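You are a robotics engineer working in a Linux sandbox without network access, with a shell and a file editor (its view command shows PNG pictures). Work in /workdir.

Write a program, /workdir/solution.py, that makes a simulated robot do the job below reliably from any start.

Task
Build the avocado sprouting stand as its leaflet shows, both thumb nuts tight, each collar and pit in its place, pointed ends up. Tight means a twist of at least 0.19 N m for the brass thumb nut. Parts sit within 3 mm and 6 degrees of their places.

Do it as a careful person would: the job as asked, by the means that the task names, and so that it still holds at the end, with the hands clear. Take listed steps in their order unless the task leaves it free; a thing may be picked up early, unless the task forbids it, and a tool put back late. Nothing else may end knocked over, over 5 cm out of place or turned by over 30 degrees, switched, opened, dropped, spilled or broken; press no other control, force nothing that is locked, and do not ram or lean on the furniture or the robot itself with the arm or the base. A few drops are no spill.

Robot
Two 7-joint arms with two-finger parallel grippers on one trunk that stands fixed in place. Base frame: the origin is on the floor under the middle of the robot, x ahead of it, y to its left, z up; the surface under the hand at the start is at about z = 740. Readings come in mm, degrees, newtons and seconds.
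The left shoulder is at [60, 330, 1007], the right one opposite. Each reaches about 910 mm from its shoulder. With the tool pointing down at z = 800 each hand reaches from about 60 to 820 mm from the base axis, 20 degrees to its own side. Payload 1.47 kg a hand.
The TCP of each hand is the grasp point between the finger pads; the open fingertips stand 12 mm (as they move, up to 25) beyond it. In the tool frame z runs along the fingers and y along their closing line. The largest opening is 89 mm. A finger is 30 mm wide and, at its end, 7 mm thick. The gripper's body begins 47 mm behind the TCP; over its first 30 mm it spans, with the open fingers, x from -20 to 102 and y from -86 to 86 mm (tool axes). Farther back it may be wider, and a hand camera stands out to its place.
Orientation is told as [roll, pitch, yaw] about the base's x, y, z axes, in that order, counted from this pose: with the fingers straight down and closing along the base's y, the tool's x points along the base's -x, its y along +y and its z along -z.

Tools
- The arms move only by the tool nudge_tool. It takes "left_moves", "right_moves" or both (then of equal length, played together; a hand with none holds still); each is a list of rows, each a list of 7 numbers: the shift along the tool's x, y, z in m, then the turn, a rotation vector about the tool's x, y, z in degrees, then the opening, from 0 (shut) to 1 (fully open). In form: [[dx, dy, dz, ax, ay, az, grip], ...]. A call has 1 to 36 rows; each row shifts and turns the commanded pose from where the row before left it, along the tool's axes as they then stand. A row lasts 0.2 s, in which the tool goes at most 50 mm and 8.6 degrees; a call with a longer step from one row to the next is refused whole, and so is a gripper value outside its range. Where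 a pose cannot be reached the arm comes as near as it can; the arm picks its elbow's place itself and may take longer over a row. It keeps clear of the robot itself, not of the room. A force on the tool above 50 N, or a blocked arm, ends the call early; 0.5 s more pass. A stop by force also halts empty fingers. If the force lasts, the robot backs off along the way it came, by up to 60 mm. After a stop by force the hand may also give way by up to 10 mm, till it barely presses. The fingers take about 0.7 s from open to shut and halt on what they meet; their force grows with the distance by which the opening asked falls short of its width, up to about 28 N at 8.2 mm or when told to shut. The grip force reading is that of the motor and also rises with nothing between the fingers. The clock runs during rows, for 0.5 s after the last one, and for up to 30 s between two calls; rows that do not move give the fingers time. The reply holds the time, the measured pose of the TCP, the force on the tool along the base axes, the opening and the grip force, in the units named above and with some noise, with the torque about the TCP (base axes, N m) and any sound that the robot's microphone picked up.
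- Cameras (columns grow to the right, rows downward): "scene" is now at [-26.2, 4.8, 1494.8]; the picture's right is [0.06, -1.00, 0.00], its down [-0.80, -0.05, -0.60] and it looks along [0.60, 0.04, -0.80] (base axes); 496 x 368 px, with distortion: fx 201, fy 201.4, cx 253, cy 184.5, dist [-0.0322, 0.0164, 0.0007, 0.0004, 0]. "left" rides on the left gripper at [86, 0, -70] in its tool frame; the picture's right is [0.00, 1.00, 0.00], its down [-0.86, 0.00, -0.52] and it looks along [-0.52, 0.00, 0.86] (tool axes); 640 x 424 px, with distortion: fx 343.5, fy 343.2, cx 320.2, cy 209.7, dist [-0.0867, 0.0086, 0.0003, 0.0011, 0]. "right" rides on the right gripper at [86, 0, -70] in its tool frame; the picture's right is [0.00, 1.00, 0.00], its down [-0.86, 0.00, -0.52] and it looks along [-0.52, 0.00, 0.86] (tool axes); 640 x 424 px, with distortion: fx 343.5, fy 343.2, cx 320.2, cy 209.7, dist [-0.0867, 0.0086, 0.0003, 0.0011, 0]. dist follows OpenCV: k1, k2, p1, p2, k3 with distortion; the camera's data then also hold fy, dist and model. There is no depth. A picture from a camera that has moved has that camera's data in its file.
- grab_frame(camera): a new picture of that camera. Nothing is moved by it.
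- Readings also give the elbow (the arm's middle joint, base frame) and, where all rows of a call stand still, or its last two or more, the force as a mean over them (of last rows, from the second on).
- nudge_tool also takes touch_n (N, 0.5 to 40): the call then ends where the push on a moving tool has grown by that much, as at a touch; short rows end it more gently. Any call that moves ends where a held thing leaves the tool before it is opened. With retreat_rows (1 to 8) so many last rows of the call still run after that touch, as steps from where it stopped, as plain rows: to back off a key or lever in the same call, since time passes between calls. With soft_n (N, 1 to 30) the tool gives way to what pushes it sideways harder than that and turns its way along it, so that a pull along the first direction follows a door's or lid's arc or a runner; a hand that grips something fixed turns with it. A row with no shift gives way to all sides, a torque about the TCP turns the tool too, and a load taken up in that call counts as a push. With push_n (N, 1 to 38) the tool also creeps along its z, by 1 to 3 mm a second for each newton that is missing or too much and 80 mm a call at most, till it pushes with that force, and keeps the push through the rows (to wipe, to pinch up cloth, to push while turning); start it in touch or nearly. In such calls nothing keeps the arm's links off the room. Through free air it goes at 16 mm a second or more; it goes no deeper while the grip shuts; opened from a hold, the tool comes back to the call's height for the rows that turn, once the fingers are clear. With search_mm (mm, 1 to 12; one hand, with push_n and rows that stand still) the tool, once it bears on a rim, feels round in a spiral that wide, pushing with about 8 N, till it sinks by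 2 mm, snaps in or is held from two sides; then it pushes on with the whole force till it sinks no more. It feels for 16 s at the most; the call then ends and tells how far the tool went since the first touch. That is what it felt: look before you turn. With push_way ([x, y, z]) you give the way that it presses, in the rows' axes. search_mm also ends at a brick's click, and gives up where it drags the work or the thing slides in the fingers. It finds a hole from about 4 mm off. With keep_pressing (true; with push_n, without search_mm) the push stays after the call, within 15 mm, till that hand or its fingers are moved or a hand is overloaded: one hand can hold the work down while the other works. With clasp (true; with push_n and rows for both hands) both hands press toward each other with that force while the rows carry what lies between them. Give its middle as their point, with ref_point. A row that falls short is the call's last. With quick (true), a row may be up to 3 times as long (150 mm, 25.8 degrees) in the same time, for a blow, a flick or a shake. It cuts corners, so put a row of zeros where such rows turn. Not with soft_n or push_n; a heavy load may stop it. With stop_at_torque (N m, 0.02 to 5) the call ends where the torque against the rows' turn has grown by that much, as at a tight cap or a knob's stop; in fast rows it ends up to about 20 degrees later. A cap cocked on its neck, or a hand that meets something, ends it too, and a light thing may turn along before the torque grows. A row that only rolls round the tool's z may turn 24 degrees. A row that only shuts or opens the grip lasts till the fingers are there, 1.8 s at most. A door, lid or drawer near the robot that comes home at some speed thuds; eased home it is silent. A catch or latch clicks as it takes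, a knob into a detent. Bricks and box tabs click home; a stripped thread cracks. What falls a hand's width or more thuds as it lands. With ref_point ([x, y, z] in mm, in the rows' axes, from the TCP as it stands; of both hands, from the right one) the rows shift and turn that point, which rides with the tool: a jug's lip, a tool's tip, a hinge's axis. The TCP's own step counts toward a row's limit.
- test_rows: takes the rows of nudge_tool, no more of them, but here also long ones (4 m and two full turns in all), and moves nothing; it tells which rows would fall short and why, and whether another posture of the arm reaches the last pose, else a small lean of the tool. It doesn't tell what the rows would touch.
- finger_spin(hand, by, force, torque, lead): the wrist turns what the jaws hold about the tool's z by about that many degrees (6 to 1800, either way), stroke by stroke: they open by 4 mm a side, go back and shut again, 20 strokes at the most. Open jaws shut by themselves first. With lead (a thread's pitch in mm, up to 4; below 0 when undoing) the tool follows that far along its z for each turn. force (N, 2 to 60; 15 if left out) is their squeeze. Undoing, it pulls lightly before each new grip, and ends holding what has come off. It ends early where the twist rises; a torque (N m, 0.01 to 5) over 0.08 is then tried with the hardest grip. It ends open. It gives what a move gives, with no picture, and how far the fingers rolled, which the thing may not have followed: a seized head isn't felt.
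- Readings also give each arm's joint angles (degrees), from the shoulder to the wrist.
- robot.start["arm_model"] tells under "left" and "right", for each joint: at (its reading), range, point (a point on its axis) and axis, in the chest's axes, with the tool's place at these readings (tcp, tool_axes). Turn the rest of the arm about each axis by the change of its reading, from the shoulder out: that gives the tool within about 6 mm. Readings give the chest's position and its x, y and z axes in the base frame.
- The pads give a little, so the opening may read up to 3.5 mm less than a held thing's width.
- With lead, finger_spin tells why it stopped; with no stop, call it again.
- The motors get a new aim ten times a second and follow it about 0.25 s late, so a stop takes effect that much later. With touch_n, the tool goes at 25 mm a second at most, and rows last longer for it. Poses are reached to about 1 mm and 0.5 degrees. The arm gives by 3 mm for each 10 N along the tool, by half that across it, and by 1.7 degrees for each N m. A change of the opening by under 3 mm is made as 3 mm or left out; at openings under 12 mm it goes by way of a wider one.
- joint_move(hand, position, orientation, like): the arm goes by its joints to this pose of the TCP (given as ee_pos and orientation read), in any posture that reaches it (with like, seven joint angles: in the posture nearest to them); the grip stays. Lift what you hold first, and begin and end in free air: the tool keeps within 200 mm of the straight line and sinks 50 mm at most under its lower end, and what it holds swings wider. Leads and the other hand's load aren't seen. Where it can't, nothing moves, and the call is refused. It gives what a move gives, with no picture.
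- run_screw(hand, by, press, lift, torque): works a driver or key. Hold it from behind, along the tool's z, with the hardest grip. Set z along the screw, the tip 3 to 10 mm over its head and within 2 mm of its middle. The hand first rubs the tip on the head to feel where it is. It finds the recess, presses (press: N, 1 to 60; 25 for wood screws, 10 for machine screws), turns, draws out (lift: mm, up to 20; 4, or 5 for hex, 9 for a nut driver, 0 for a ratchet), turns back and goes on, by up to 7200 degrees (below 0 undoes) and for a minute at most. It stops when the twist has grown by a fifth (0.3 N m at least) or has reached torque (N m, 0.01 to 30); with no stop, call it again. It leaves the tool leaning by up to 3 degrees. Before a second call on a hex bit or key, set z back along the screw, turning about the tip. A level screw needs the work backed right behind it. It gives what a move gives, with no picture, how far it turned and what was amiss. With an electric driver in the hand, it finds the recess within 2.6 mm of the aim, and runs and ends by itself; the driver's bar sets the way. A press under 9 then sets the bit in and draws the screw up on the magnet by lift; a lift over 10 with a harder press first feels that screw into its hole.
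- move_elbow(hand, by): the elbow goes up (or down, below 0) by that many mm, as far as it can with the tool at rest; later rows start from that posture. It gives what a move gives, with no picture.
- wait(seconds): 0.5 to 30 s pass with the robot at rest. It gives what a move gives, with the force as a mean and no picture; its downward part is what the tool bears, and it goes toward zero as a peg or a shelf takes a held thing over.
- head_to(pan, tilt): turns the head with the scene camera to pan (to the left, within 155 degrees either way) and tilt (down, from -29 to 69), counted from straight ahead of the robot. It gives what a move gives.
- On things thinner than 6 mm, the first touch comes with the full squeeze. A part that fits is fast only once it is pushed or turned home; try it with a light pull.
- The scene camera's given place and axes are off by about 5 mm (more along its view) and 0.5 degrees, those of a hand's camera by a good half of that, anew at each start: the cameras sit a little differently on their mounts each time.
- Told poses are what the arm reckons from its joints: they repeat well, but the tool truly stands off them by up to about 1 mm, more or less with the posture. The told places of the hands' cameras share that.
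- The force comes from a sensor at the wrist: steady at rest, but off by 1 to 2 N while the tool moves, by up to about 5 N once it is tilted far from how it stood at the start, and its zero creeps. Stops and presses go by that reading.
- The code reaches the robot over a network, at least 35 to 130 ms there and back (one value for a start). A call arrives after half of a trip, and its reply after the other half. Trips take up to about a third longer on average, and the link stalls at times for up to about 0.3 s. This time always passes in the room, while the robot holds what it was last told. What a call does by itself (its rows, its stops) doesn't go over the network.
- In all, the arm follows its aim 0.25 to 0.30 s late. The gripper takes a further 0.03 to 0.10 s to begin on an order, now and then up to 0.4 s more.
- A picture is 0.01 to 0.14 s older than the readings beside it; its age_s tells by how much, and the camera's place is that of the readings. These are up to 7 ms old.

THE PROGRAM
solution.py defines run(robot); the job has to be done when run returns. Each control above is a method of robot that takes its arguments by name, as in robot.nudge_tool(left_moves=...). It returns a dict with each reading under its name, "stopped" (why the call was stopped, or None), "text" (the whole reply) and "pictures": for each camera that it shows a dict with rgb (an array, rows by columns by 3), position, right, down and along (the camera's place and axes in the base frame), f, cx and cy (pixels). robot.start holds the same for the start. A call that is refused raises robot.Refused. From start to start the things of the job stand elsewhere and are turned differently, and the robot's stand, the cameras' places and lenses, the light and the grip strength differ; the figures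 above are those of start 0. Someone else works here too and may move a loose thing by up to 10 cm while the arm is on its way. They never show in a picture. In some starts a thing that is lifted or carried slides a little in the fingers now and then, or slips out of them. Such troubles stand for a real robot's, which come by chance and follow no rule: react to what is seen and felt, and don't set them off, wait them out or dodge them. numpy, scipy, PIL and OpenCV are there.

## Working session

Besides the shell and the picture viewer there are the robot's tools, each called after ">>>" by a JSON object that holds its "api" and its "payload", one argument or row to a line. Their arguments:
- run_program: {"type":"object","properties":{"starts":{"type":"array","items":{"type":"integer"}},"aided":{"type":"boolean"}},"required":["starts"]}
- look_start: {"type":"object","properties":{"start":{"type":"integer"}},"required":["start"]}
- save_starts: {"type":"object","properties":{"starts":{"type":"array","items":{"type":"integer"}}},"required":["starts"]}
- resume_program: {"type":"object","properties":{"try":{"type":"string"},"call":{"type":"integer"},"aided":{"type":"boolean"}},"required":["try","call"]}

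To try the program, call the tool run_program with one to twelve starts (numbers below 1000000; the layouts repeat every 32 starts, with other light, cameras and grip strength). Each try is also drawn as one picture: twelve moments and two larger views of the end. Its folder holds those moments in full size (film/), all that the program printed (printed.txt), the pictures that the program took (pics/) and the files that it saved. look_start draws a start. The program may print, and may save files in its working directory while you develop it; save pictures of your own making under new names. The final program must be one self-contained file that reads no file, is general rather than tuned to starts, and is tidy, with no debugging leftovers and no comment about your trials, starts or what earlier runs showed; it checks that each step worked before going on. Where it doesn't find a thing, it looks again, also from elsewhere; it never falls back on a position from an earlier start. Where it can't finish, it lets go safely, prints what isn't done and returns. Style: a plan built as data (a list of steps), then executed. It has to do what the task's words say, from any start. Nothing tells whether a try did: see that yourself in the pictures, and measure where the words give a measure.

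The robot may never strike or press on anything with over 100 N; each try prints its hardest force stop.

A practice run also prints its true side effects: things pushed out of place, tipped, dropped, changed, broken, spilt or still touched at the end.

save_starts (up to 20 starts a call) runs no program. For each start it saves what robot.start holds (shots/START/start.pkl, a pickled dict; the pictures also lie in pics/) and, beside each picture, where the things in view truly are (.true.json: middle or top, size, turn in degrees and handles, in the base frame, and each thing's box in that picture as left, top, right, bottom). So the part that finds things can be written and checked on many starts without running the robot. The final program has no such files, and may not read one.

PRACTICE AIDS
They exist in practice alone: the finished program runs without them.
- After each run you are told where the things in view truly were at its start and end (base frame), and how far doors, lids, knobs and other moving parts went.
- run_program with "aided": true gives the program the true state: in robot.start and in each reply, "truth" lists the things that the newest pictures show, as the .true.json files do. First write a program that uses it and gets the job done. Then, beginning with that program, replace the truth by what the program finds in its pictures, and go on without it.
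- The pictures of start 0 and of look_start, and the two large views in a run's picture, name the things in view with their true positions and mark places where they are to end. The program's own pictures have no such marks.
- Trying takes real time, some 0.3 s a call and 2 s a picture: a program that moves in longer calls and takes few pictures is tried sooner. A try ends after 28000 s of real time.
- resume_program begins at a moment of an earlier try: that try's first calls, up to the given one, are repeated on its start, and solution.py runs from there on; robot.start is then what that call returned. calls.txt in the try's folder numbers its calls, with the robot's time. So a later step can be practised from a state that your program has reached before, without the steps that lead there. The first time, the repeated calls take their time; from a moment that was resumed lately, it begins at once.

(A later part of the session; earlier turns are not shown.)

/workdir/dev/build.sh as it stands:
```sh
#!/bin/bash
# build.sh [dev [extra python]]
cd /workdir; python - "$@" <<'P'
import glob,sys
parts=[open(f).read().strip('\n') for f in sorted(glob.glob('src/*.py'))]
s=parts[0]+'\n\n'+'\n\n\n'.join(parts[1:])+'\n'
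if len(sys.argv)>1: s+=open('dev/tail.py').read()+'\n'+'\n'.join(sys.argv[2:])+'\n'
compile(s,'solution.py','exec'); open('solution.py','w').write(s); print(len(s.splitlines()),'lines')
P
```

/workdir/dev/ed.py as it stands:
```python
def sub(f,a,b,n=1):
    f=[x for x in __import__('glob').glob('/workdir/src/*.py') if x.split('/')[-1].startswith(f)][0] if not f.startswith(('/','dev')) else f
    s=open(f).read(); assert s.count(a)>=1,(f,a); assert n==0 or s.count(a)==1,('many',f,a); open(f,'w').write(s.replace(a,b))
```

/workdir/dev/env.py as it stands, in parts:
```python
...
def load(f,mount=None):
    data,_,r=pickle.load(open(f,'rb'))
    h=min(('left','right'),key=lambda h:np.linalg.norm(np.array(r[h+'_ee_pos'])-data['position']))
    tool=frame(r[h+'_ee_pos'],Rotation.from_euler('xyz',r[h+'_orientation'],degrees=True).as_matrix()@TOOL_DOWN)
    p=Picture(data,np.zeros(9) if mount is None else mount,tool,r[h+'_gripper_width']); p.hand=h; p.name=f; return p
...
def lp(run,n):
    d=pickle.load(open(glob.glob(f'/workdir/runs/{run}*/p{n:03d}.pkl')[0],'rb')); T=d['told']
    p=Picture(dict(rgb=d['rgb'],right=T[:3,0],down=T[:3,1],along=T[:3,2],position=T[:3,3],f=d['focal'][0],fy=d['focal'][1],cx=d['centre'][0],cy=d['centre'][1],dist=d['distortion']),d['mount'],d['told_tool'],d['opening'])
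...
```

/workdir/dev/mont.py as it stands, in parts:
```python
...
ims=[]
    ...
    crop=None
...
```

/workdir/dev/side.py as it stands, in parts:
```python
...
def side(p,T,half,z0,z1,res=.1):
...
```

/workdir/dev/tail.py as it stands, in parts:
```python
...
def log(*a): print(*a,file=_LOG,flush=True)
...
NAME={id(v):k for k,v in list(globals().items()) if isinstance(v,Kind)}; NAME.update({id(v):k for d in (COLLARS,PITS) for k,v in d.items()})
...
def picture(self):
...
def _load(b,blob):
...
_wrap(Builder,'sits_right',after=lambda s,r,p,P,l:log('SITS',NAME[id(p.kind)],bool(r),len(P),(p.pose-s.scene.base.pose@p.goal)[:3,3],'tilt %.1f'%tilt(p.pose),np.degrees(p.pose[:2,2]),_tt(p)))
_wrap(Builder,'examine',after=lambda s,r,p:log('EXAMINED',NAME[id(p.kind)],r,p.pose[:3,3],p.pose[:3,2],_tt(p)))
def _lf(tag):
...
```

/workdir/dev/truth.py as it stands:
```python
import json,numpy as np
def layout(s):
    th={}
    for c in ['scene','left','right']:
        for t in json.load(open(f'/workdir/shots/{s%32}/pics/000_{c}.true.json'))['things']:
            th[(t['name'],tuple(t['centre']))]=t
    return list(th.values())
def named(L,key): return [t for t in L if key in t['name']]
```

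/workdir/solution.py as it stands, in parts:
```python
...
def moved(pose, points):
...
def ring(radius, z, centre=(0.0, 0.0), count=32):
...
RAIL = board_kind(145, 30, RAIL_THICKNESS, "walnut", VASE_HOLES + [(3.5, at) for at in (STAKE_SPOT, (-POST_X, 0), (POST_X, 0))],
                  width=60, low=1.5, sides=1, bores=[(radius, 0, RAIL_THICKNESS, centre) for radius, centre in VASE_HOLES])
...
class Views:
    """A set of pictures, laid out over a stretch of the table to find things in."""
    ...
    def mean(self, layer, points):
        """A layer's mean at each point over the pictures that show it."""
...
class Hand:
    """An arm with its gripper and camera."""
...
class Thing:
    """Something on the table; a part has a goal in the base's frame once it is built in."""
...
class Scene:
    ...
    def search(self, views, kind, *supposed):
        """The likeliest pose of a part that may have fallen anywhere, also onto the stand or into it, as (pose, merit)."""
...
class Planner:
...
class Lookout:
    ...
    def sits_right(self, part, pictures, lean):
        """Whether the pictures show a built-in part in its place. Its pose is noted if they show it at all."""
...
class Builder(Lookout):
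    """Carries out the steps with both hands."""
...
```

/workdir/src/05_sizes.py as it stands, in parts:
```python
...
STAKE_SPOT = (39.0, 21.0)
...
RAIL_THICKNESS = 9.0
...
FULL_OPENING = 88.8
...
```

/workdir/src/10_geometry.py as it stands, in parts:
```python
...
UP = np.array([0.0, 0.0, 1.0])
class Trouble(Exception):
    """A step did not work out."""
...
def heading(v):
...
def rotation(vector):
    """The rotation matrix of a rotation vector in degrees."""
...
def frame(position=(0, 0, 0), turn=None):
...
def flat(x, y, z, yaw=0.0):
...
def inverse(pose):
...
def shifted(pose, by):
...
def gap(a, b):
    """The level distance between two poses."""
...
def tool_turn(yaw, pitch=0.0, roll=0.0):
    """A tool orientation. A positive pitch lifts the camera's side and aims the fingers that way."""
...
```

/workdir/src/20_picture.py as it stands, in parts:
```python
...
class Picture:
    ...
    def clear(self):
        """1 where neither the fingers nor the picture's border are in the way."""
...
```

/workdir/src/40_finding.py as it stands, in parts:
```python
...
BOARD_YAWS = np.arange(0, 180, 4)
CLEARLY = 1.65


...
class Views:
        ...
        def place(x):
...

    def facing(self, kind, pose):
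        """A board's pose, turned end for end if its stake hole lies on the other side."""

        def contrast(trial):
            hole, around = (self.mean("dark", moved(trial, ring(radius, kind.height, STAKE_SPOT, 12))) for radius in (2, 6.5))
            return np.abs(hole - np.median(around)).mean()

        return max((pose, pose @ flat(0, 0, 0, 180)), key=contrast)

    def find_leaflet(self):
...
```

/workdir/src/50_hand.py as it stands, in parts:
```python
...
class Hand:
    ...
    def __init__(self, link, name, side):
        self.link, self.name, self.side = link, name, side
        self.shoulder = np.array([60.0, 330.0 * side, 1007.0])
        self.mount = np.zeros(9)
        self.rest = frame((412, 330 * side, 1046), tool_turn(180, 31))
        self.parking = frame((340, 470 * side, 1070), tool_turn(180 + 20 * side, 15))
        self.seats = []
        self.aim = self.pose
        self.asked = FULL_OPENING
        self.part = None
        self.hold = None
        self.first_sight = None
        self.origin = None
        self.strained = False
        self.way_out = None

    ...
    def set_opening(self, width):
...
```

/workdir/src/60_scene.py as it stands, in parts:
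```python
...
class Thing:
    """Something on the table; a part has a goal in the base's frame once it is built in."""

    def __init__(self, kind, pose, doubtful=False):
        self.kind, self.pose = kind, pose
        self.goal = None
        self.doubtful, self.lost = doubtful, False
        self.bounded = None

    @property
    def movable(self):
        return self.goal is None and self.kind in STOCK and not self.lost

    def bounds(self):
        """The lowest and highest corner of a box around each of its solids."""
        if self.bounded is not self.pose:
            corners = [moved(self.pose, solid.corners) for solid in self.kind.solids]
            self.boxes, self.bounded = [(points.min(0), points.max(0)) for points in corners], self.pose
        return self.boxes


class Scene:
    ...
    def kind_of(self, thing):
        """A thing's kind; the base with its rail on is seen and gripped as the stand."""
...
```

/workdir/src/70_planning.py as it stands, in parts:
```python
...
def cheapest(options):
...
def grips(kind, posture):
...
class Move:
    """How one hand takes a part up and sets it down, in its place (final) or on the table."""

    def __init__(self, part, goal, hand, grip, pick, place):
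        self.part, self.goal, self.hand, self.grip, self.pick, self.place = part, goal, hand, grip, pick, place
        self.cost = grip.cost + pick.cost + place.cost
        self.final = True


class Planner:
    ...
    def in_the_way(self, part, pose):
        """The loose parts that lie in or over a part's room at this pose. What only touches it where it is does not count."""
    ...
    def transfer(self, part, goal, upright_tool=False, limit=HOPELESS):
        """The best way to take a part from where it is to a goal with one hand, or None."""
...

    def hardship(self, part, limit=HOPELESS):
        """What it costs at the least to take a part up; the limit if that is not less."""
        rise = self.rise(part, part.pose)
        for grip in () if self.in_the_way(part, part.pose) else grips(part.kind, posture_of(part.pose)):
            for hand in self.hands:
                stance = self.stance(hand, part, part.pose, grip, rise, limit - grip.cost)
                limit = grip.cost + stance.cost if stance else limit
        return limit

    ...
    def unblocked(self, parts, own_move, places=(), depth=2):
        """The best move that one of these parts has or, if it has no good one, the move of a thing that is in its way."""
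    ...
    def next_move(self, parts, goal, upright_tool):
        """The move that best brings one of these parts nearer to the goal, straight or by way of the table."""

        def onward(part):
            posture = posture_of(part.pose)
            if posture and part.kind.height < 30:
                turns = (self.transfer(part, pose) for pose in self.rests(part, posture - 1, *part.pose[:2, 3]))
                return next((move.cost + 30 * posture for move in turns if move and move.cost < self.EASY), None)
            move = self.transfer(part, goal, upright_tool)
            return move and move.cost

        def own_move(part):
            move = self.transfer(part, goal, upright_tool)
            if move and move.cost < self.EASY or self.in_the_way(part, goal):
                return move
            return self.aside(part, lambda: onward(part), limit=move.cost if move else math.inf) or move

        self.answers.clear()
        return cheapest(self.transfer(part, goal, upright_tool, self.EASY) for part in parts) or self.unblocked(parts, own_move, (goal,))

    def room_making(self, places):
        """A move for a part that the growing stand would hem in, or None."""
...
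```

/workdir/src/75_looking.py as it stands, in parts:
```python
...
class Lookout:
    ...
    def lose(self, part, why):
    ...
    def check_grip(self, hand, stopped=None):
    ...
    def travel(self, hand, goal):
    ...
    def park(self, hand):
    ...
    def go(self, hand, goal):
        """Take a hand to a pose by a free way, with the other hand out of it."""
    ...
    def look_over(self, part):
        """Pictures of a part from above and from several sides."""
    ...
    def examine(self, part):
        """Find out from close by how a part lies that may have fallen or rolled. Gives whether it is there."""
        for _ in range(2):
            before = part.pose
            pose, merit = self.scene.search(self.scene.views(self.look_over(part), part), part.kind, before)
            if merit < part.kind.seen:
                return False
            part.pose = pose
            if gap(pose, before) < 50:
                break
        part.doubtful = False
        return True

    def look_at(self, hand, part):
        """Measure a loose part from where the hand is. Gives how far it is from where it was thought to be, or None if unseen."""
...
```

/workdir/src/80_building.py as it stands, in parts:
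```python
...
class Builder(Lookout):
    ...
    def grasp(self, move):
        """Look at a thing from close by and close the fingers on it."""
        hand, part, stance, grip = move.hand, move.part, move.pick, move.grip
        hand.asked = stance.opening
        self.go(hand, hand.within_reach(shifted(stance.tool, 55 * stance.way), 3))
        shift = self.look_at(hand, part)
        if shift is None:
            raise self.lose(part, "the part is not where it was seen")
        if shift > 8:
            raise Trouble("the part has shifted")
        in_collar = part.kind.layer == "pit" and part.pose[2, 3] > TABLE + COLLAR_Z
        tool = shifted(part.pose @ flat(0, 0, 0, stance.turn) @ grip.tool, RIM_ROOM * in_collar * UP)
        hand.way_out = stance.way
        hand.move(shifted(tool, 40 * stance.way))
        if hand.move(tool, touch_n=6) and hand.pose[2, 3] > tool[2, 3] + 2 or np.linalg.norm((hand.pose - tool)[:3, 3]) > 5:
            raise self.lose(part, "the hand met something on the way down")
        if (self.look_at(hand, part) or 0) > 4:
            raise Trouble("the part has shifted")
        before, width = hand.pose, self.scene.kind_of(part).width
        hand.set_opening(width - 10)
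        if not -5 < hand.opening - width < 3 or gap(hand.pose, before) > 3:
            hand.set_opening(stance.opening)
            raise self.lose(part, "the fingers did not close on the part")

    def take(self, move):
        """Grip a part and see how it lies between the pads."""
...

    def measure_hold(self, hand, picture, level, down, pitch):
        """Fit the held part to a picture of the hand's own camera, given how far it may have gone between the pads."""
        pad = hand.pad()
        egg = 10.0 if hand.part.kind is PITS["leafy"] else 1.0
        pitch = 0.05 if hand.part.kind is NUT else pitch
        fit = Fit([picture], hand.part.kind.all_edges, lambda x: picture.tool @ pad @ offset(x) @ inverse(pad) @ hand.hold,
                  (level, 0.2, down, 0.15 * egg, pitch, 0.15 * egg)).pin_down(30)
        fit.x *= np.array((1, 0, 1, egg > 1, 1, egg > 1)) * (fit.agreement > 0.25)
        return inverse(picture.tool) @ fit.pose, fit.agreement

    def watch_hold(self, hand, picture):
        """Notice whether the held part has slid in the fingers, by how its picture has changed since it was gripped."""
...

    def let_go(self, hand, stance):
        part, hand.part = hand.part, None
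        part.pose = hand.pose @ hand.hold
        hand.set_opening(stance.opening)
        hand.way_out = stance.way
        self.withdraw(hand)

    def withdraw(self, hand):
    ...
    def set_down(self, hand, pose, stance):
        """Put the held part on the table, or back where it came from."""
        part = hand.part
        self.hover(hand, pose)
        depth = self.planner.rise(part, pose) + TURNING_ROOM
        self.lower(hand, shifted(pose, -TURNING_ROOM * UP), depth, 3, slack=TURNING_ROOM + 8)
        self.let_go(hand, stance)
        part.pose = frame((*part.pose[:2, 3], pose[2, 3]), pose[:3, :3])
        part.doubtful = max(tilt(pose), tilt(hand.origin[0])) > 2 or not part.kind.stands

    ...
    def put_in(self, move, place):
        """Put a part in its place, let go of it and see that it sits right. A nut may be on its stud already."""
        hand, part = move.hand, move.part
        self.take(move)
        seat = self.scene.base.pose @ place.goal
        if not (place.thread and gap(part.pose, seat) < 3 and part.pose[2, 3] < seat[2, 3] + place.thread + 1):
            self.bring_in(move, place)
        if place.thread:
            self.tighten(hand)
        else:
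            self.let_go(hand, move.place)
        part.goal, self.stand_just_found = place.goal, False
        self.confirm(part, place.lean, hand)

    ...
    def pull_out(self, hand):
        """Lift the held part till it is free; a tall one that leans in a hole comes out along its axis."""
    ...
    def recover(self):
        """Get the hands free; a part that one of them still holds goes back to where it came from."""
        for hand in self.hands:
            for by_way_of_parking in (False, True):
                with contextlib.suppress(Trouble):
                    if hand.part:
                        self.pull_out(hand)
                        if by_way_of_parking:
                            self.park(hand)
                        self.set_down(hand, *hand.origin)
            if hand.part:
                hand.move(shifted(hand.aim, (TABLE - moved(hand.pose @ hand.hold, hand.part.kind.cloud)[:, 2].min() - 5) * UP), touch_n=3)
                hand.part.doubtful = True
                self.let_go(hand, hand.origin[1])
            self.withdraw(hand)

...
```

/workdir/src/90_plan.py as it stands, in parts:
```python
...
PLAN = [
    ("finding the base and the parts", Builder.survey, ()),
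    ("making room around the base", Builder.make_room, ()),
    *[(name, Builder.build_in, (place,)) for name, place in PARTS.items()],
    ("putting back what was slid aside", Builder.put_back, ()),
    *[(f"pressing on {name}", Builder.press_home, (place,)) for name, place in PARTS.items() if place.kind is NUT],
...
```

View /workdir/pics/m.png

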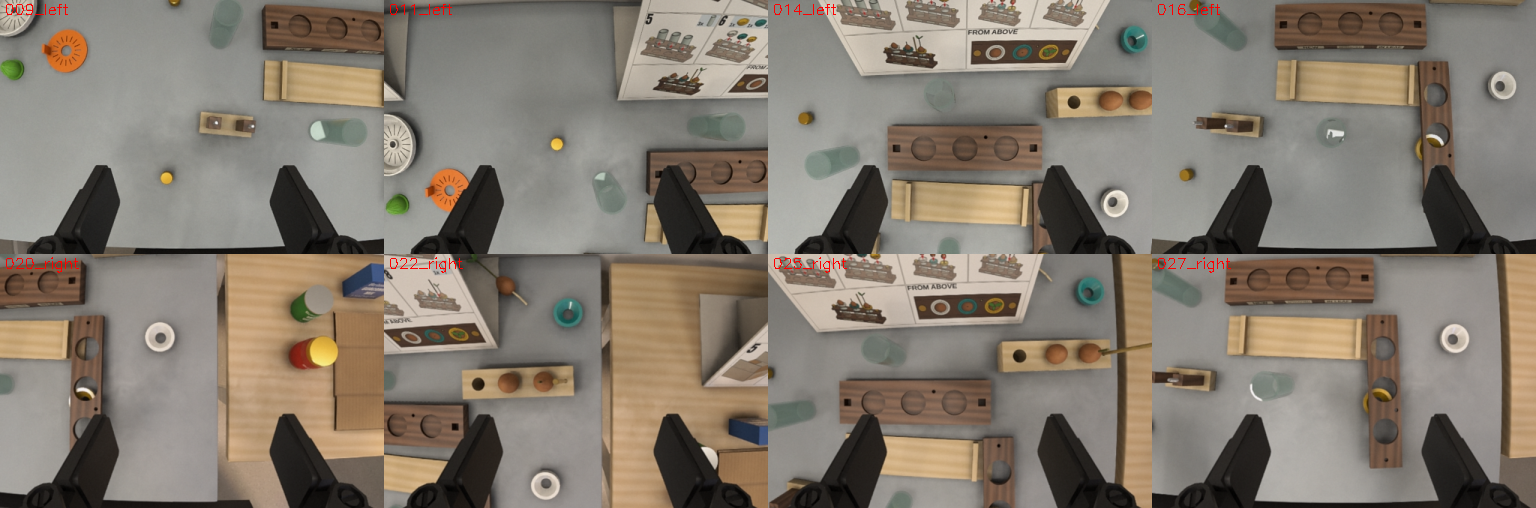

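```bash
cd /workdir && cp -r src src_035 && cp solution.py solution_035.py
cat > dev/t_hole.py <<'E'
exec(open('/workdir/dev/env.py').read())
import re,glob
def contrasts(V,pose,z=9):
    out=[]
    for sx,sy in ((1,1),(-1,-1),(1,-1),(-1,1)):
        hole,around=(V.mean('dark',moved(pose,ring(r,z,(39*sx,21*sy),12))) for r in (2,6.5))
        out.append(np.abs(hole-np.median(around)).mean())
    return np.array(out)
for run in sorted(glob.glob('/workdir/runs/0[23]*')):
    try: L=open(run+'/log.txt').read().split('\n')
    except Exception: continue
    for i,l in enumerate(L):
        if l.startswith('SITS RAIL True'):
            m=re.search(r'study RAIL p\[([\d, ]+)\]',L[i-1])
            if not m: continue
            ns=[int(x) for x in m.group(1).split(',')]
            try: d=pickle.load(open(run+'/p%03d.pkl'%(ns[-1]+1),'rb'))
            except Exception: continue
            pose=[t[1] for t in d['things'] if t[0]=='RAIL'][0]
            P=[lp(run.split('/')[-1],n) for n in ns]
            c=contrasts(Views(P,(0,9),(0,9)),pose)
            print(run[-12:],len(ns),c.round(2).tolist(),end=' | ' if c[0]>2*c[1:].max() else ' <<<\n')
E
python dev/t_hole.py 2>&1 | tail -40
```

```text
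020_start166 1 [2.049999952316284, 0.05000000074505806, 0.07999999821186066, 0.05999999865889549] | 020_start174 1 [2.130000114440918, 0.05000000074505806, 0.07999999821186066, 0.05999999865889549] | 020_start176 1 [2.369999885559082, 0.05000000074505806, 0.07000000029802322, 0.07000000029802322] | 020_start177 1 [0.6899999976158142, 0.05000000074505806, 0.11999999731779099, 0.07999999821186066] | 020_start178 1 [0.8899999856948853, 0.05999999865889549, 0.11999999731779099, 0.05999999865889549] | 020_start179 1 [0.5799999833106995, 0.03999999910593033, 0.07999999821186066, 0.05999999865889549] | 021_start166 1 [2.0199999809265137, 0.05000000074505806, 0.07999999821186066, 0.05999999865889549] | 021_start169 1 [2.009999990463257, 0.03999999910593033, 0.10000000149011612, 0.07000000029802322] | 021_start174 1 [2.0999999046325684, 0.05000000074505806, 0.07999999821186066, 0.05999999865889549] | 021_start175 1 [0.7099999785423279, 0.05999999865889549, 0.05999999865889549, 0.07000000029802322] | 021_start176 1 [2.380000114440918, 0.05000000074505806, 0.07000000029802322, 0.07000000029802322] | 021_start178 1 [0.9100000262260437, 0.05999999865889549, 0.11999999731779099, 0.05000000074505806] | 021_start180 1 [2.119999885559082, 0.05000000074505806, 0.07000000029802322, 0.05999999865889549] | 021_start181 1 [1.7000000476837158, 0.05000000074505806, 0.09000000357627869, 0.05000000074505806] | 024_start182 1 [0.9800000190734863, 0.05999999865889549, 0.07000000029802322, 0.07000000029802322] | 024_start184 1 [2.2799999713897705, 0.029999999329447746, 0.07000000029802322, 0.05999999865889549] | 024_start185 1 [2.3399999141693115, 0.03999999910593033, 0.07999999821186066, 0.07000000029802322] | 024_start186 1 [2.4100000858306885, 0.05000000074505806, 0.07999999821186066, 0.07000000029802322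] | 024_start188 1 [0.7699999809265137, 0.05999999865889549, 0.09000000357627869, 0.07000000029802322] | 024_start189 1 [0.699999988079071, 0.07999999821186066, 0.07000000029802322, 0.07000000029802322] | 024_start191 1 [2.0299999713897705, 0.05000000074505806, 0.07999999821186066, 0.07000000029802322] | 025_start193 1 [0.6200000047683716, 0.05999999865889549, 0.07000000029802322, 0.05000000074505806] | 025_start195 1 [2.130000114440918, 0.05000000074505806, 0.07000000029802322, 0.07000000029802322] | 025_start196 1 [2.059999942779541, 0.05999999865889549, 0.10999999940395355, 0.07000000029802322] | 025_start199 1 [2.2699999809265137, 0.05000000074505806, 0.10000000149011612, 0.05999999865889549] | 025_start201 1 [2.309999942779541, 0.05000000074505806, 0.10000000149011612, 0.05999999865889549] | 025_start205 1 [0.46000000834465027, 0.03999999910593033, 0.05999999865889549, 0.05000000074505806] | 025_start223 1 [2.240000009536743, 0.07000000029802322, 0.10000000149011612, 0.07000000029802322] | 026_start226 1 [0.6499999761581421, 0.05999999865889549, 0.07999999821186066, 0.07000000029802322] | 026_start229 1 [0.8500000238418579, 0.05999999865889549, 0.09000000357627869, 0.07000000029802322] | 026_start230 1 [2.319999933242798, 0.05000000074505806, 0.07000000029802322, 0.07000000029802322] | 026_start232 1 [2.190000057220459, 0.05999999865889549, 0.07000000029802322, 0.05999999865889549] | 026_start235 1 [0.75, 0.07000000029802322, 0.09000000357627869, 0.05999999865889549] | 026_start236 1 [2.069999933242798, 0.07000000029802322, 0.10000000149011612, 0.05999999865889549] | 026_start238 1 [2.119999885559082, 0.05999999865889549, 0.09000000357627869, 0.05999999865889549] | 026_start239 1 [1.4299999475479126, 0.05999999865889549, 0.09000000357627869, 0.05999999865889549] | 027_start224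 1 [2.3499999046325684, 0.03999999910593033, 0.07999999821186066, 0.05999999865889549] | 027_start240 1 [1.9800000190734863, 0.05000000074505806, 0.09000000357627869, 0.07000000029802322] | 027_start241 1 [0.6100000143051147, 0.05999999865889549, 0.11999999731779099, 0.07999999821186066] | 027_start242 1 [0.9700000286102295, 0.05999999865889549, 0.10999999940395355, 0.05999999865889549] | 027_start243 1 [0.7099999785423279, 0.05999999865889549, 0.07999999821186066, 0.05999999865889549] | 027_start244 1 [2.309999942779541, 0.03999999910593033, 0.07999999821186066, 0.07000000029802322] | 027_start245 1 [2.109999895095825, 0.05000000074505806, 0.10000000149011612, 0.07000000029802322] | 027_start246 1 [0.7400000095367432, 0.07000000029802322, 0.07000000029802322, 0.07000000029802322] | 030_start247 1 [2.0899999141693115, 0.05000000074505806, 0.07999999821186066, 0.07000000029802322] | 030_start248 1 [2.0799999237060547, 0.029999999329447746, 0.05999999865889549, 0.07999999821186066] | 030_start249 1 [2.0299999713897705, 0.05000000074505806, 0.07999999821186066, 0.05999999865889549] | 030_start250 1 [2.259999990463257, 0.05000000074505806, 0.07999999821186066, 0.07000000029802322] | 030_start251 1 [0.5799999833106995, 0.05999999865889549, 0.09000000357627869, 0.05999999865889549] | 030_start252 1 [0.7300000190734863, 0.03999999910593033, 0.09000000357627869, 0.05000000074505806] | 030_start253 1 [0.699999988079071, 0.05999999865889549, 0.11999999731779099, 0.07000000029802322] | 030_start254 1 [0.7900000214576721, 0.07000000029802322, 0.07999999821186066, 0.07000000029802322] | 032_start255 1 [1.9500000476837158, 0.05999999865889549, 0.09000000357627869, 0.05999999865889549] | 032_start256 1 [2.299999952316284, 0.03999999910593033, 0.05000000074505806, 0.07000000029802322] |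 032_start259 1 [2.0899999141693115, 0.05000000074505806, 0.07999999821186066, 0.07000000029802322] | 032_start260 1 [0.699999988079071, 0.03999999910593033, 0.09000000357627869, 0.07000000029802322] | 032_start262 1 [2.059999942779541, 0.03999999910593033, 0.10000000149011612, 0.07000000029802322] | 032_start263 1 [2.119999885559082, 0.05999999865889549, 0.07999999821186066, 0.05000000074505806] | 032_start266 1 [2.0899999141693115, 0.03999999910593033, 0.07000000029802322, 0.05999999865889549] | 032_start286 1 [0.6600000262260437, 0.05000000074505806, 0.10000000149011612, 0.07000000029802322] | 
```

```bash
cd /workdir && python - <<'P'
exec(open('dev/ed.py').read())
sub('40','''    def facing(self, kind, pose):
        """A board's pose, turned end for end if its stake hole lies on the other side."""

        def contrast(trial):
            hole, around = (self.mean("dark", moved(trial, ring(radius, kind.height, STAKE_SPOT, 12))) for radius in (2, 6.5))
            return np.abs(hole - np.median(around)).mean()

        return max((pose, pose @ flat(0, 0, 0, 180)), key=contrast)
''','''    def stake_hole(self, kind, pose, quarters=QUARTERS):
        """The quarter of a board in which its stake hole shows, as the signs of x and y."""

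        def contrast(signs):
            spot = np.multiply(signs, STAKE_SPOT)
            hole, around = (self.mean("dark", moved(pose, ring(radius, kind.height, spot, 12))) for radius in (2, 6.5))
            return np.abs(hole - np.median(around)).mean()

        return max(quarters, key=contrast)

    def facing(self, kind, pose, quarters=QUARTERS[:2]):
        """A board's pose, turned end for end if its stake hole lies toward the other end."""
        return pose if self.stake_hole(kind, pose, quarters)[0] > 0 else pose @ flat(0, 0, 0, 180)
''')
sub('40','''CLEARLY = 1.65
''','''QUARTERS = (1, 1), (-1, -1), (1, -1), (-1, 1)
CLEARLY = 1.65
''')
sub('60','''    """Something on the table; a part has a goal in the base's frame once it is built in."""
''','''    """Something on the table; a part has a goal in the base's frame once it is built in.

    The rail's pose is upright even if it is overturned, which only its stake hole tells.
    """
''')
sub('60','''        self.doubtful, self.lost = doubtful, False
''','''        self.doubtful, self.lost, self.overturned = doubtful, False, False
''')
sub('50','''        self.seats = []
''','''        self.meeting = frame((470, 0, 1060), tool_turn(90 * side, 90))
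        self.seats = []
''')
sub('70','''    """How one hand takes a part up and sets it down, in its place (final) or on the table."""
''','''    """How one hand takes a part up and sets it down, in its place (final) or on the table. The other hand may fetch it for this one."""
''')
sub('70','''        self.final = True
''','''        self.final, self.fetch = True, None
''')
sub('70','''    def hardship(self, part, limit=HOPELESS):''','''    def handover(self, rail, goal):
        """The best way for one hand to fetch the overturned rail and for the other to bring it to a goal, or None."""

        def ways(pose):
            rise = self.rise(rail, pose)
            for hand, grip in itertools.product(self.hands, grips(RAIL, 0)):
                stance = grip.tool[2, 2] < -0.999 and self.stance(hand, rail, pose, grip, rise, self.HOPELESS)
                if stance:
                    yield Move(rail, goal, hand, grip, stance, stance)

        pairs = [(fetch, move) for fetch, move in itertools.product(ways(rail.pose), ways(goal)) if fetch.hand is not move.hand
                 and fetch.grip.tool[0, 0] * move.grip.tool[0, 0] > 0 and abs(fetch.grip.tool[0, 3] - move.grip.tool[0, 3]) > 55]
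        if not pairs or self.in_the_way(rail, rail.pose) or self.in_the_way(rail, goal):
            return None
        fetch, move = min(pairs, key=lambda pair: pair[0].cost + pair[1].cost)
        move.fetch, move.cost = fetch, (fetch.cost + move.cost) / 2
        return move

    def hardship(self, part, limit=HOPELESS):''')
sub('70','''        self.answers.clear()
        return cheapest(self.transfer(part, goal, upright_tool, self.EASY)''','''        self.answers.clear()
        if parts[0].overturned:
            return self.unblocked(parts, lambda rail: self.handover(rail, goal), (goal,))
        return cheapest(self.transfer(part, goal, upright_tool, self.EASY)''')
sub('75','''            before = part.pose
            pose, merit = self.scene.search(self.scene.views(self.look_over(part), part), part.kind, before)
''','''            before, pictures = part.pose, self.look_over(part)
            pose, merit = self.scene.search(self.scene.views(pictures, part), part.kind, before)
''')
sub('75','''                break
        part.doubtful = False
        return True
''','''                break
        if part.kind is RAIL:
            views = self.scene.views(pictures, part)
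            part.pose = views.facing(RAIL, part.pose, QUARTERS)
            part.overturned = views.stake_hole(RAIL, part.pose) != QUARTERS[0]
        part.doubtful = False
        return True
''')
sub('75','''        if merit < part.kind.seen:
            return False
        part.pose = pose
        return np.linalg.norm''','''        if merit < part.kind.seen or part.kind is RAIL and views.stake_hole(RAIL, pose) != QUARTERS[0]:
            return False
        part.pose = pose
        return np.linalg.norm''')
sub('80','''        before, width = hand.pose, self.scene.kind_of(part).width
        hand.set_opening(width - 10)
        if not -5 < hand.opening - width < 3 or gap(hand.pose, before) > 3:
            hand.set_opening(stance.opening)
            raise self.lose(part, "the fingers did not close on the part")
''','''        if not self.close_on(hand, part):
            raise self.lose(part, "the fingers did not close on the part")

    def close_on(self, hand, part):
        """Close the fingers on a thing. Gives whether they have got it; if not, they open again."""
        before, opening, width = hand.pose, hand.asked, self.scene.kind_of(part).width
        hand.set_opening(width - 10)
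        if -5 < hand.opening - width < 3 and gap(hand.pose, before) <= 3:
            return True
        hand.set_opening(opening)
        return False
''')
sub('80','''    def measure_hold(self, hand, picture, level, down, pitch):''','''    def take_over(self, move):
        """Have the other hand fetch the overturned rail and hold it up on end, and grip it from behind."""
        giver, hand, rail = move.fetch.hand, move.hand, move.part
        self.take(move.fetch)
        self.pull_out(giver)
        self.go(giver, giver.meeting)
        self.watch_hold(giver, giver.picture())
        rail.pose = giver.pose @ giver.hold
        righted = rail.pose @ frame(RAIL_THICKNESS * UP, rotation((180, 0, 0)))
        tool = righted @ move.grip.tool
        hand.asked = FULL_OPENING
        self.travel(hand, shifted(tool, -55 * tool[:3, 2]))
        hand.way_out = -tool[:3, 2]
        if hand.move(tool, touch_n=8) or not self.close_on(hand, rail):
            self.withdraw(hand)
            self.check_grip(giver)
            raise Trouble("the rail does not pass from hand to hand")
        self.let_go(giver, FULL_OPENING, -giver.pose[:3, 2])
        hand.part, hand.hold, hand.origin, hand.way_out = rail, inverse(hand.pose) @ righted, giver.origin, None
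        rail.overturned = False
        hand.hold = hand.first_sight = self.measure_hold(hand, hand.picture(), 3, 3, 3)[0]
        self.park(giver)
        self.travel(hand, frame(hand.aim[:3, 3], tool_turn(90 * hand.side)))

    def measure_hold(self, hand, picture, level, down, pitch):''')
sub('80','''    def let_go(self, hand, stance):
        part, hand.part = hand.part, None
        part.pose = hand.pose @ hand.hold
        hand.set_opening(stance.opening)
        hand.way_out = stance.way
''','''    def let_go(self, hand, opening, way):
        part, hand.part = hand.part, None
        part.pose = hand.pose @ hand.hold
        hand.set_opening(opening)
        hand.way_out = way
''')
sub('80','self.let_go(hand, stance)\n','self.let_go(hand, stance.opening, stance.way)\n')
sub('80','self.let_go(hand, move.place)\n','self.let_go(hand, move.place.opening, move.place.way)\n')
sub('80','self.let_go(hand, hand.origin[1])\n','self.let_go(hand, hand.origin[1].opening, hand.origin[1].way)\n')
sub('80','''        self.take(move)
        seat = self.scene.base.pose @ place.goal
''','''        if move.fetch:
            self.take_over(move)
        else:
            self.take(move)
        seat = self.scene.base.pose @ place.goal
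''')
P
cat dev/resume.py; sed -n 90,120p dev/tail.py; cat runs/036_start313/calls.txt | sed -n 88,112p | tr '\n' ';'
```

```text
# resume.py RUN step|r|pN [laststep] [extra py|@file] -> builds solution.py, prints try/call   (pN: things as of picture N)
import sys,glob,pickle,base64,subprocess,os
run=glob.glob(f'/workdir/runs/{sys.argv[1]}*')[0]; a=sys.argv[2]; j=int(sys.argv[3]) if len(sys.argv)>3 else 99
rows=[l.split() for l in open(run+'/calls.txt') if l[0].isdigit()]
if a[0]=='p':
    p=pickle.load(open(f'{run}/p{int(a[1:]):03d}.pkl','rb')); off=len(rows)-p.get('total',len(rows))
    grabs=[k for k,r in enumerate(rows) if r[3]=='grab_frame']; npics=len(glob.glob(run+'/p[0-9]*.pkl')); k=grabs[len(grabs)-1-npics+int(a[1:])-1]
    while rows[k][3] in('grab_frame','test_rows'): k-=1
    n=[int(rows[k][0])]; t=float(rows[k][1])
    S=[(pickle.load(open(f,'rb')),f) for f in glob.glob(run+'/[sr][0-9]*.pkl')]; d,f=max((x for x in S if x[0]['t']<=t+.1),key=lambda x:x[0]['t']); i=int(f[-6:-4]) if f[-7]=='s' else -1
    homes={}
    d['things']=[(nm,dict(pose=T,goal=g,doubtful=bool(g is None and abs(T[2,2])<.9 and nm!='leafy'),**({'home':homes[nm]} if homes.get(nm) is not None else {}))) for nm,T,g in p['things']]
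    for h in d['hands']: h.pop('aim'); h.pop('asked')
    raw=pickle.dumps(d)
else:
    i=-1 if a=='r' else int(a)
    f=f'{run}/s{i:02d}.pkl' if i>=0 else [x for x in (f'{run}/r00.pkl',f'{run}/s00.pkl') if os.path.exists(x)][0]
    raw=open(f,'rb').read(); t=pickle.loads(raw)['t']
    n=[int(r[0]) for r in rows if abs(float(r[1])-t)<0.051 and r[3] not in('grab_frame','test_rows')]
x=f"Builder.survey=lambda b:_load(b,{base64.b64encode(raw)!r})\nPLAN[1:]=PLAN[{i+2}:{j+3}]\n"+"\n".join(open(a[1:]).read() if a[0]=='@' else a for a in sys.argv[4:])
subprocess.run(['/workdir/dev/build.sh','dev',x]); print('try',os.path.basename(run),'call',n,'step',i)
def _ti(self,*a): log('TROUBLE',*a); _init(self,*a)
Trouble.__init__=_ti
PLAN[:]=[(n,(lambda b,*x,f=a.__name__:getattr(b,f)(*x)),x) for n,a,x in PLAN]
_run=run
def run(robot):
    try: _run(robot); log('END t%.0f cpu %.0f pics %d'%(_N['B'].link.reply['time_s'],time.process_time(),_N['pic']))
    except Exception:
        log(traceback.format_exc()); print(traceback.format_exc()[-90:])
    try:
        r=robot.grab_frame(camera='scene'); th=r.get('truth')
        if th:
            th=th['things'] if isinstance(th,dict) else th
            pickle.dump(th,open('truth_end.pkl','wb'))
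    except Exception as e: log('notruth',e)
88 166.1 s joint_move;89 167.9 s nudge_tool;90 169.9 s nudge_tool;91 170.0 s grab_frame;92 172.6 s nudge_tool;93 172.6 s grab_frame;94 175.0 s nudge_tool;95 175.1 s grab_frame;96 177.2 s nudge_tool;97 177.3 s grab_frame;98 181.3 s nudge_tool;99 183.3 s nudge_tool;100 183.4 s grab_frame;101 185.9 s nudge_tool;102 186.0 s grab_frame;103 188.4 s nudge_tool;104 188.5 s grab_frame;105 190.6 s nudge_tool;106 190.7 s grab_frame;107 196.5 s nudge_tool;108 196.5 s grab_frame;109 200.2 s nudge_tool;110 200.2 s grab_frame;111 204.0 s nudge_tool;112 205.4 s joint_move;
```

```bash
cd /workdir && python - <<'P'
exec(open('dev/ed.py').read())
sub('dev/tail.py',"log('EXAMINED',NAME[id(p.kind)],r,","log('EXAMINED',NAME[id(p.kind)],r,'OVERTURNED'*p.overturned,")
P
dev/build.sh dev "PLAN[5:]=[]"
```

```text
2673 lines
```

>>> {"api": "run_program", "payload": {
  "starts": [313]
}}

```text
start 313: the program ran to its end; ended at 176 s after 95 calls; force stops 0; side effects: none; picture: runs/037_start313/film.png
truly, at the start (base frame, mm): sprouting stand base middle [646.0, -10.0, 751.0], turned -90.0 degrees; stand post middle [521.0, 259.0, 791.0], turned -76.0 degrees; stand post middle [534.0, 205.0, 791.0], turned -76.0 degrees; vase rail middle [442.0, -132.0, 762.0], turned -140.0 degrees; glass vase middle [624.0, 228.0, 790.0], turned 6.0 degrees; white pit collar middle [644.0, -298.0, 749.0], turned 98.0 degrees; bare avocado pit middle [741.0, -285.0, 809.0], turned -90.0 degrees; glass vase middle [536.0, 343.0, 790.0], turned -109.0 degrees; teal pit collar middle [407.0, -117.0, 749.0], turned 68.0 degrees; sprouted avocado pit middle [741.0, -345.0, 807.0], turned -90.0 degrees; glass vase middle [402.0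, 202.0, 790.0], turned -141.0 degrees; yellow pit collar middle [439.0, -235.0, 749.0], turned -66.0 degrees; leafy avocado pit middle [656.0, -213.0, 755.0], turned 135.0 degrees; bamboo stake middle [741.0, -380.0, 852.0], turned -90.0 degrees; brass thumb nut middle [433.0, 299.0, 748.0], turned 33.0 degrees; brass thumb nut middle [405.0, 25.0, 748.0], turned -164.0 degrees
truly, at the end (base frame, mm): sprouting stand base middle [646.0, -10.0, 751.0], turned -90.0 degrees; stand post middle [646.0, 120.0, 793.0], turned 0.0 degrees; stand post middle [646.0, -139.0, 793.0], turned -90.0 degrees; vase rail middle [646.0, -9.0, 824.0], turned -90.0 degrees; glass vase middle [624.0, 228.0, 790.0], turned 6.0 degrees; white pit collar middle [644.0, -298.0, 749.0], turned 98.0 degrees; bare avocado pit middle [741.0, -285.0, 809.0], turned -90.0 degrees; glass vase middle [536.0, 343.0, 790.0], turned -109.0 degrees; teal pit collar middle [407.0, -117.0, 749.0], turned 68.0 degrees; sprouted avocado pit middle [741.0, -345.0, 807.0], turned -90.0 degrees; glass vase middle [402.0, 202.0, 790.0], turned -141.0 degrees; yellow pit collar middle [439.0, -235.0, 749.0], turned -66.0 degrees; leafy avocado pit middle [656.0, -213.0, 755.0], turned 135.0 degrees; bamboo stake middle [741.0, -380.0, 852.0], turned -90.0 degrees; brass thumb nut middle [433.0, 299.0, 748.0], turned 33.0 degrees; brass thumb nut middle [405.0, 25.0, 748.0], turned -164.0 degrees
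The stand is built.
```

```bash
cd /workdir && cat > dev/r313.py <<'E'
import pickle,base64,subprocess,sys
d=pickle.load(open('/workdir/runs/037_start313/s02.pkl','rb'))
d['things']=[t for t in d['things'] if t[0]!='RAIL']
for h in d['hands']: h.pop('aim'); h.pop('asked')
x=f"Builder.survey=lambda b:_load(b,{base64.b64encode(pickle.dumps(d))!r})\nPLAN[1:]=PLAN[4:5]\n"+"\n".join(sys.argv[1:])
subprocess.run(['/workdir/dev/build.sh','dev',x])
E
python dev/r313.py; sed -n 104,118p runs/036_start313/calls.txt | tr '\n' ';'
```

```text
2675 lines
104 188.5 s grab_frame;105 190.6 s nudge_tool;106 190.7 s grab_frame;107 196.5 s nudge_tool;108 196.5 s grab_frame;109 200.2 s nudge_tool;110 200.2 s grab_frame;111 204.0 s nudge_tool;112 205.4 s joint_move;113 210.8 s nudge_tool;114 210.8 s grab_frame;115 220.5 s nudge_tool;116 222.9 s nudge_tool;117 224.5 s joint_move;118 228.9 s nudge_tool;
```

>>> {"api": "resume_program", "payload": {
  "try": "036_start313",
  "call": 103
}}

```text
start 313: the program ran to its end; ended at 304 s after 59 calls; force stops 0; side effects: none; picture: runs/038_start313/film.png
truly, at the start (base frame, mm): sprouting stand base middle [646.0, -10.0, 751.0], turned -90.0 degrees; stand post middle [521.0, 259.0, 791.0], turned -76.0 degrees; stand post middle [534.0, 205.0, 791.0], turned -76.0 degrees; vase rail middle [442.0, -132.0, 762.0], turned -140.0 degrees; glass vase middle [624.0, 228.0, 790.0], turned 6.0 degrees; white pit collar middle [644.0, -298.0, 749.0], turned 98.0 degrees; bare avocado pit middle [741.0, -285.0, 809.0], turned -90.0 degrees; glass vase middle [536.0, 343.0, 790.0], turned -109.0 degrees; teal pit collar middle [407.0, -117.0, 749.0], turned 68.0 degrees; sprouted avocado pit middle [741.0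, -345.0, 807.0], turned -90.0 degrees; glass vase middle [402.0, 202.0, 790.0], turned -141.0 degrees; yellow pit collar middle [439.0, -235.0, 749.0], turned -66.0 degrees; leafy avocado pit middle [656.0, -213.0, 755.0], turned 135.0 degrees; bamboo stake middle [741.0, -380.0, 852.0], turned -90.0 degrees; brass thumb nut middle [433.0, 299.0, 748.0], turned 33.0 degrees; brass thumb nut middle [405.0, 25.0, 748.0], turned -164.0 degrees
truly, at the end (base frame, mm): sprouting stand base middle [646.0, -10.0, 751.0], turned -90.0 degrees; stand post middle [646.0, 120.0, 793.0], turned 0.0 degrees; stand post middle [646.0, -140.0, 793.0], turned -90.0 degrees; vase rail middle [645.0, -9.0, 824.0], turned -90.0 degrees; glass vase middle [624.0, 228.0, 790.0], turned 6.0 degrees; white pit collar middle [644.0, -298.0, 749.0], turned 98.0 degrees; bare avocado pit middle [741.0, -285.0, 809.0], turned -90.0 degrees; glass vase middle [536.0, 343.0, 790.0], turned -109.0 degrees; teal pit collar middle [407.0, -117.0, 749.0], turned 68.0 degrees; sprouted avocado pit middle [741.0, -345.0, 807.0], turned -90.0 degrees; glass vase middle [402.0, 202.0, 790.0], turned -141.0 degrees; yellow pit collar middle [439.0, -235.0, 749.0], turned -66.0 degrees; leafy avocado pit middle [656.0, -213.0, 755.0], turned 135.0 degrees; bamboo stake middle [741.0, -380.0, 852.0], turned -90.0 degrees; brass thumb nut middle [433.0, 299.0, 748.0], turned 33.0 degrees; brass thumb nut middle [405.0, 25.0, 748.0], turned -164.0 degrees
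The stand is built.
```

```bash
cd /workdir && grep -vE "^\s+#[0-9]+ t[0-9]+ . (nudge_ n[0-7] )" runs/038_start313/log.txt | cut -c1-190 | sed -n '/EXAMINED\|MOVE/,$p' | head -60
```

```text
EXAMINED RAIL True OVERTURNED [585.1  -3.8 760.6] [-0.1 -0.   1. ] 
  MOVE RAIL [585.1  -3.8 760.6] right final=True to [645.1  -8.4 820. ] cost 15 [90.  0.  0.] c5 [90.  0.  0.] c5
  #27 t242 r nudge_ n27  p[ 340.2 -469.9 1069.7] a[160.   15.1  -0.1] F[-0.3  0.3  0.5] w88.8  q[-50 -48  15 142  17  71 -22]
  #28 t247 l nudge_ n21  p[584.2  16.3 836.9] a[90.3 -0.1 -4.1] F[ 0.1 -0.3 -0.1] w82.0  q[ 50  34 -22  95  13  50 -66]
    study RAIL p[12] ag1.53 at[585.   -4.2 760.8] d[-0.1 -0.3  0.2] r[0.1 0.  0.1]
    study RAIL p[13] ag1.38 at[585.3  -3.6 761.3] d[0.2 0.6 0.4] r[ 0.  -0.6  0. ]
    hold p14 (1.5, 0.05, 0.05) ag0.81 [ 0.7  0.   0.1 -0.  -0.   0. ]
    hold p14 (4, 5, 6) ag0.78 [ 0.5  0.   0.2 -0.   0.  -0. ]
    hold p14 (0.05, 5, 3) ag0.81 [-0.   0.   0.1 -0.  -0.  -0. ]
  #36 t258 l nudge_ n20  p[ 471.     0.5 1060.3] a[90.  90.2  0. ] F[-4.8  0.9 -1.4] w60.0  q[  33    3  -20  131  100   82 -135]
    hold p15 (0.05, 5, 3) ag0.79 [ 0.1  0.   0.3  0.   0.  -0. ]
    hold p15 (4, 5, 6) ag0.82 [ 0.2  0.   0.3  0.   0.  -0. ]
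  #38 t263 r nudge_ n20  p[ 471.5  -89.6 1119.5] a[-90.   89.9  -0.1] F[-0.2  1.6  0.4] w88.8  q[  18   -5  -19  131   88   89 -126]
    hold p16 (3, 3, 3) ag0.83 [-0.6  0.   0.4  0.  -0.1 -0. ]
  #44 t273 l nudge_ n15  p[ 412.6  330.1 1045.3] a[-179.9   30.9    0.1] F[ 0.4 -0.2 -0.1] w88.4  q[-26 -54  21 154  29  48 -22]
  #45 t275 l joint_ n0  p[ 412.3  329.5 1046.5] a[-180.    30.9    0. ] F[ 0.2 -0.2 -0.1] w88.4  
  #47 t279 r nudge_ n12  p[ 472.4  -34.9 1118.9] a[-90.3  -0.1  -0. ] F[0.  0.5 0.2] w60.0  q[ 28   7   8  84  -1  90 -53]
  #49 t287 r nudge_ n31  p[570.2 -47.6 886.8] a[90.3  0.4 -0.3] F[-0.1  0.2 -0.3] w60.0  q[ 37  26 -10  96   4  58 116]
    hold p17 (0.05, 5, 3) ag0.86 [-0.1 -0.   0.8 -0.   2.6 -0. ]
    hold p17 (4, 5, 6) ag0.89 [-0.3  0.   1.  -0.   2.6 -0. ]
    meas BASE p[17] ag0.99 at[644.8  -9.6 740. ] d[-0.3 -1.2 -0. ] r[-0.  0.  0.]
    home [644.5 -49.1 842.4]
  #52 t291 r nudge_ n15 {'touch_n': 3} p[644.6 -49.6 860.7] a[89.9 -2.3  0.1] F[-0.1  0.1 -0.4] w60.0 STOP row 5: touch q[ 31  40  -8  78   9  62 110]
  #54 t295 r nudge_ n15 {'touch_n': 3} p[645.  -48.6 843. ] a[90.  -2.7 -0.4] F[-0.1  0.2  1.2] w60.0 STOP row 14: touch q[ 31  41  -8  79   9  58 110]
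LOWER RAIL True pecks 1 [0.5 0.6 0.8] tilt 0.4
    meas STAND p[18] ag0.74 at[645.   -8.1 740. ] d[0.2 1.5 0. ] r[ 0.  -0.   0.1]
    study RAIL p[18] ag1.62 at[645.   -8.1 820. ] d[-0. -0.  0.] r[0. 0. 0.]
    study RAIL p[18] ag1.66 at[645.   -8.8 820.7] d[ 0.  -0.7  0.7] r[-0. -0.  0.]
SITS RAIL True 1 [-0. -0.  0.] tilt 0.0 [ 0. -0.] 
  #58 t304 r nudge_ n19  p[ 339.6 -469.1 1070.2] a[159.8  15.1  -0.2] F[0.2 0.5 0.7] w81.6  q[ 19 -56 -29 140 -29  77  21]
END t304 cpu 10 pics 18
```

```bash
cd /workdir; python dev/show.py 038_start313 4 0.55 13 15 16 18
```

```text
(no output)
```

View /workdir/pics/m.png

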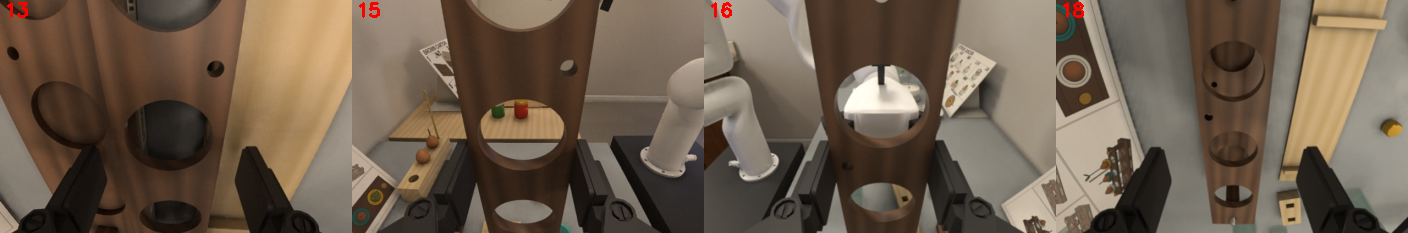

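```bash
cd /workdir
python - <<'P'
import json,glob
n=set()
for f in glob.glob('/workdir/shots/*/pics/*.true.json'):
    d=json.load(open(f)); n|={t['name'] for t in d['things']}
print(sorted(n))
P
grep -h -m1 -o "STOCK \[('LEAFLET'[^)]*)" runs/0*_start{10,42,74,106,138,170,202,234,266}/log.txt 2>/dev/null; python - <<'P'
exec(open('/workdir/dev/env.py').read())
d=pickle.load(open('/workdir/runs/032_start266/s12.pkl','rb')) if __import__('os').path.exists('/workdir/runs/032_start266/s12.pkl') else pickle.load(open('/workdir/runs/032_start266/s09.pkl','rb'))
for n,v in d['things']:
    if n in('LEAFLET','leafy','teal','RACK'): print(n,v['pose'][:3,3].round(1),heading(v['pose'][:,0]),v['pose'][:3,2].round(2))
P
python dev/mont.py pics/m.png 1 1.6 runs/032_start266/pics/022_right.png:60,0,460,230
```

```text
['bamboo stake', 'bare avocado pit', 'brass thumb nut', 'glass vase', 'leafy avocado pit', 'sprouted avocado pit', 'sprouting stand base', 'stand post', 'teal pit collar', 'vase rail', 'white pit collar', 'yellow pit collar']
STOCK [('LEAFLET', 806, 38, 740)
LEAFLET [806.3  38.1 740. ] -88.06191010377768 [0. 0. 1.]
RACK [ 733.8 -223.2  740.7] -88.14990909813872 [-0. -0.  1.]
leafy [ 912.1 -203.5  757.4] 48.173867084219616 [0.66 0.75 0.01]
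teal [ 868.9 -312.7  739.9] 4.413038542310341e-10 [ 0. -0.  1.]
```

View /workdir/pics/m.png

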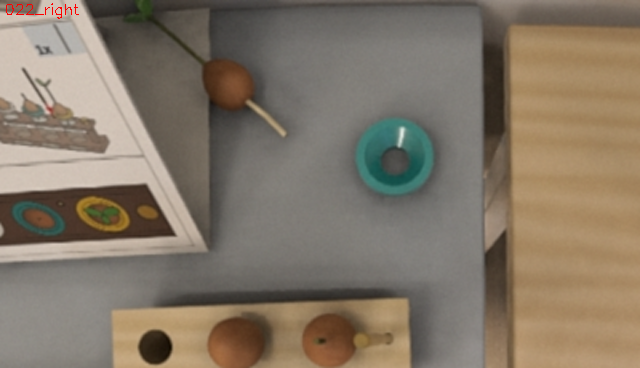

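```bash
cd /workdir && dev/build.sh dev
```

```text
2673 lines
```

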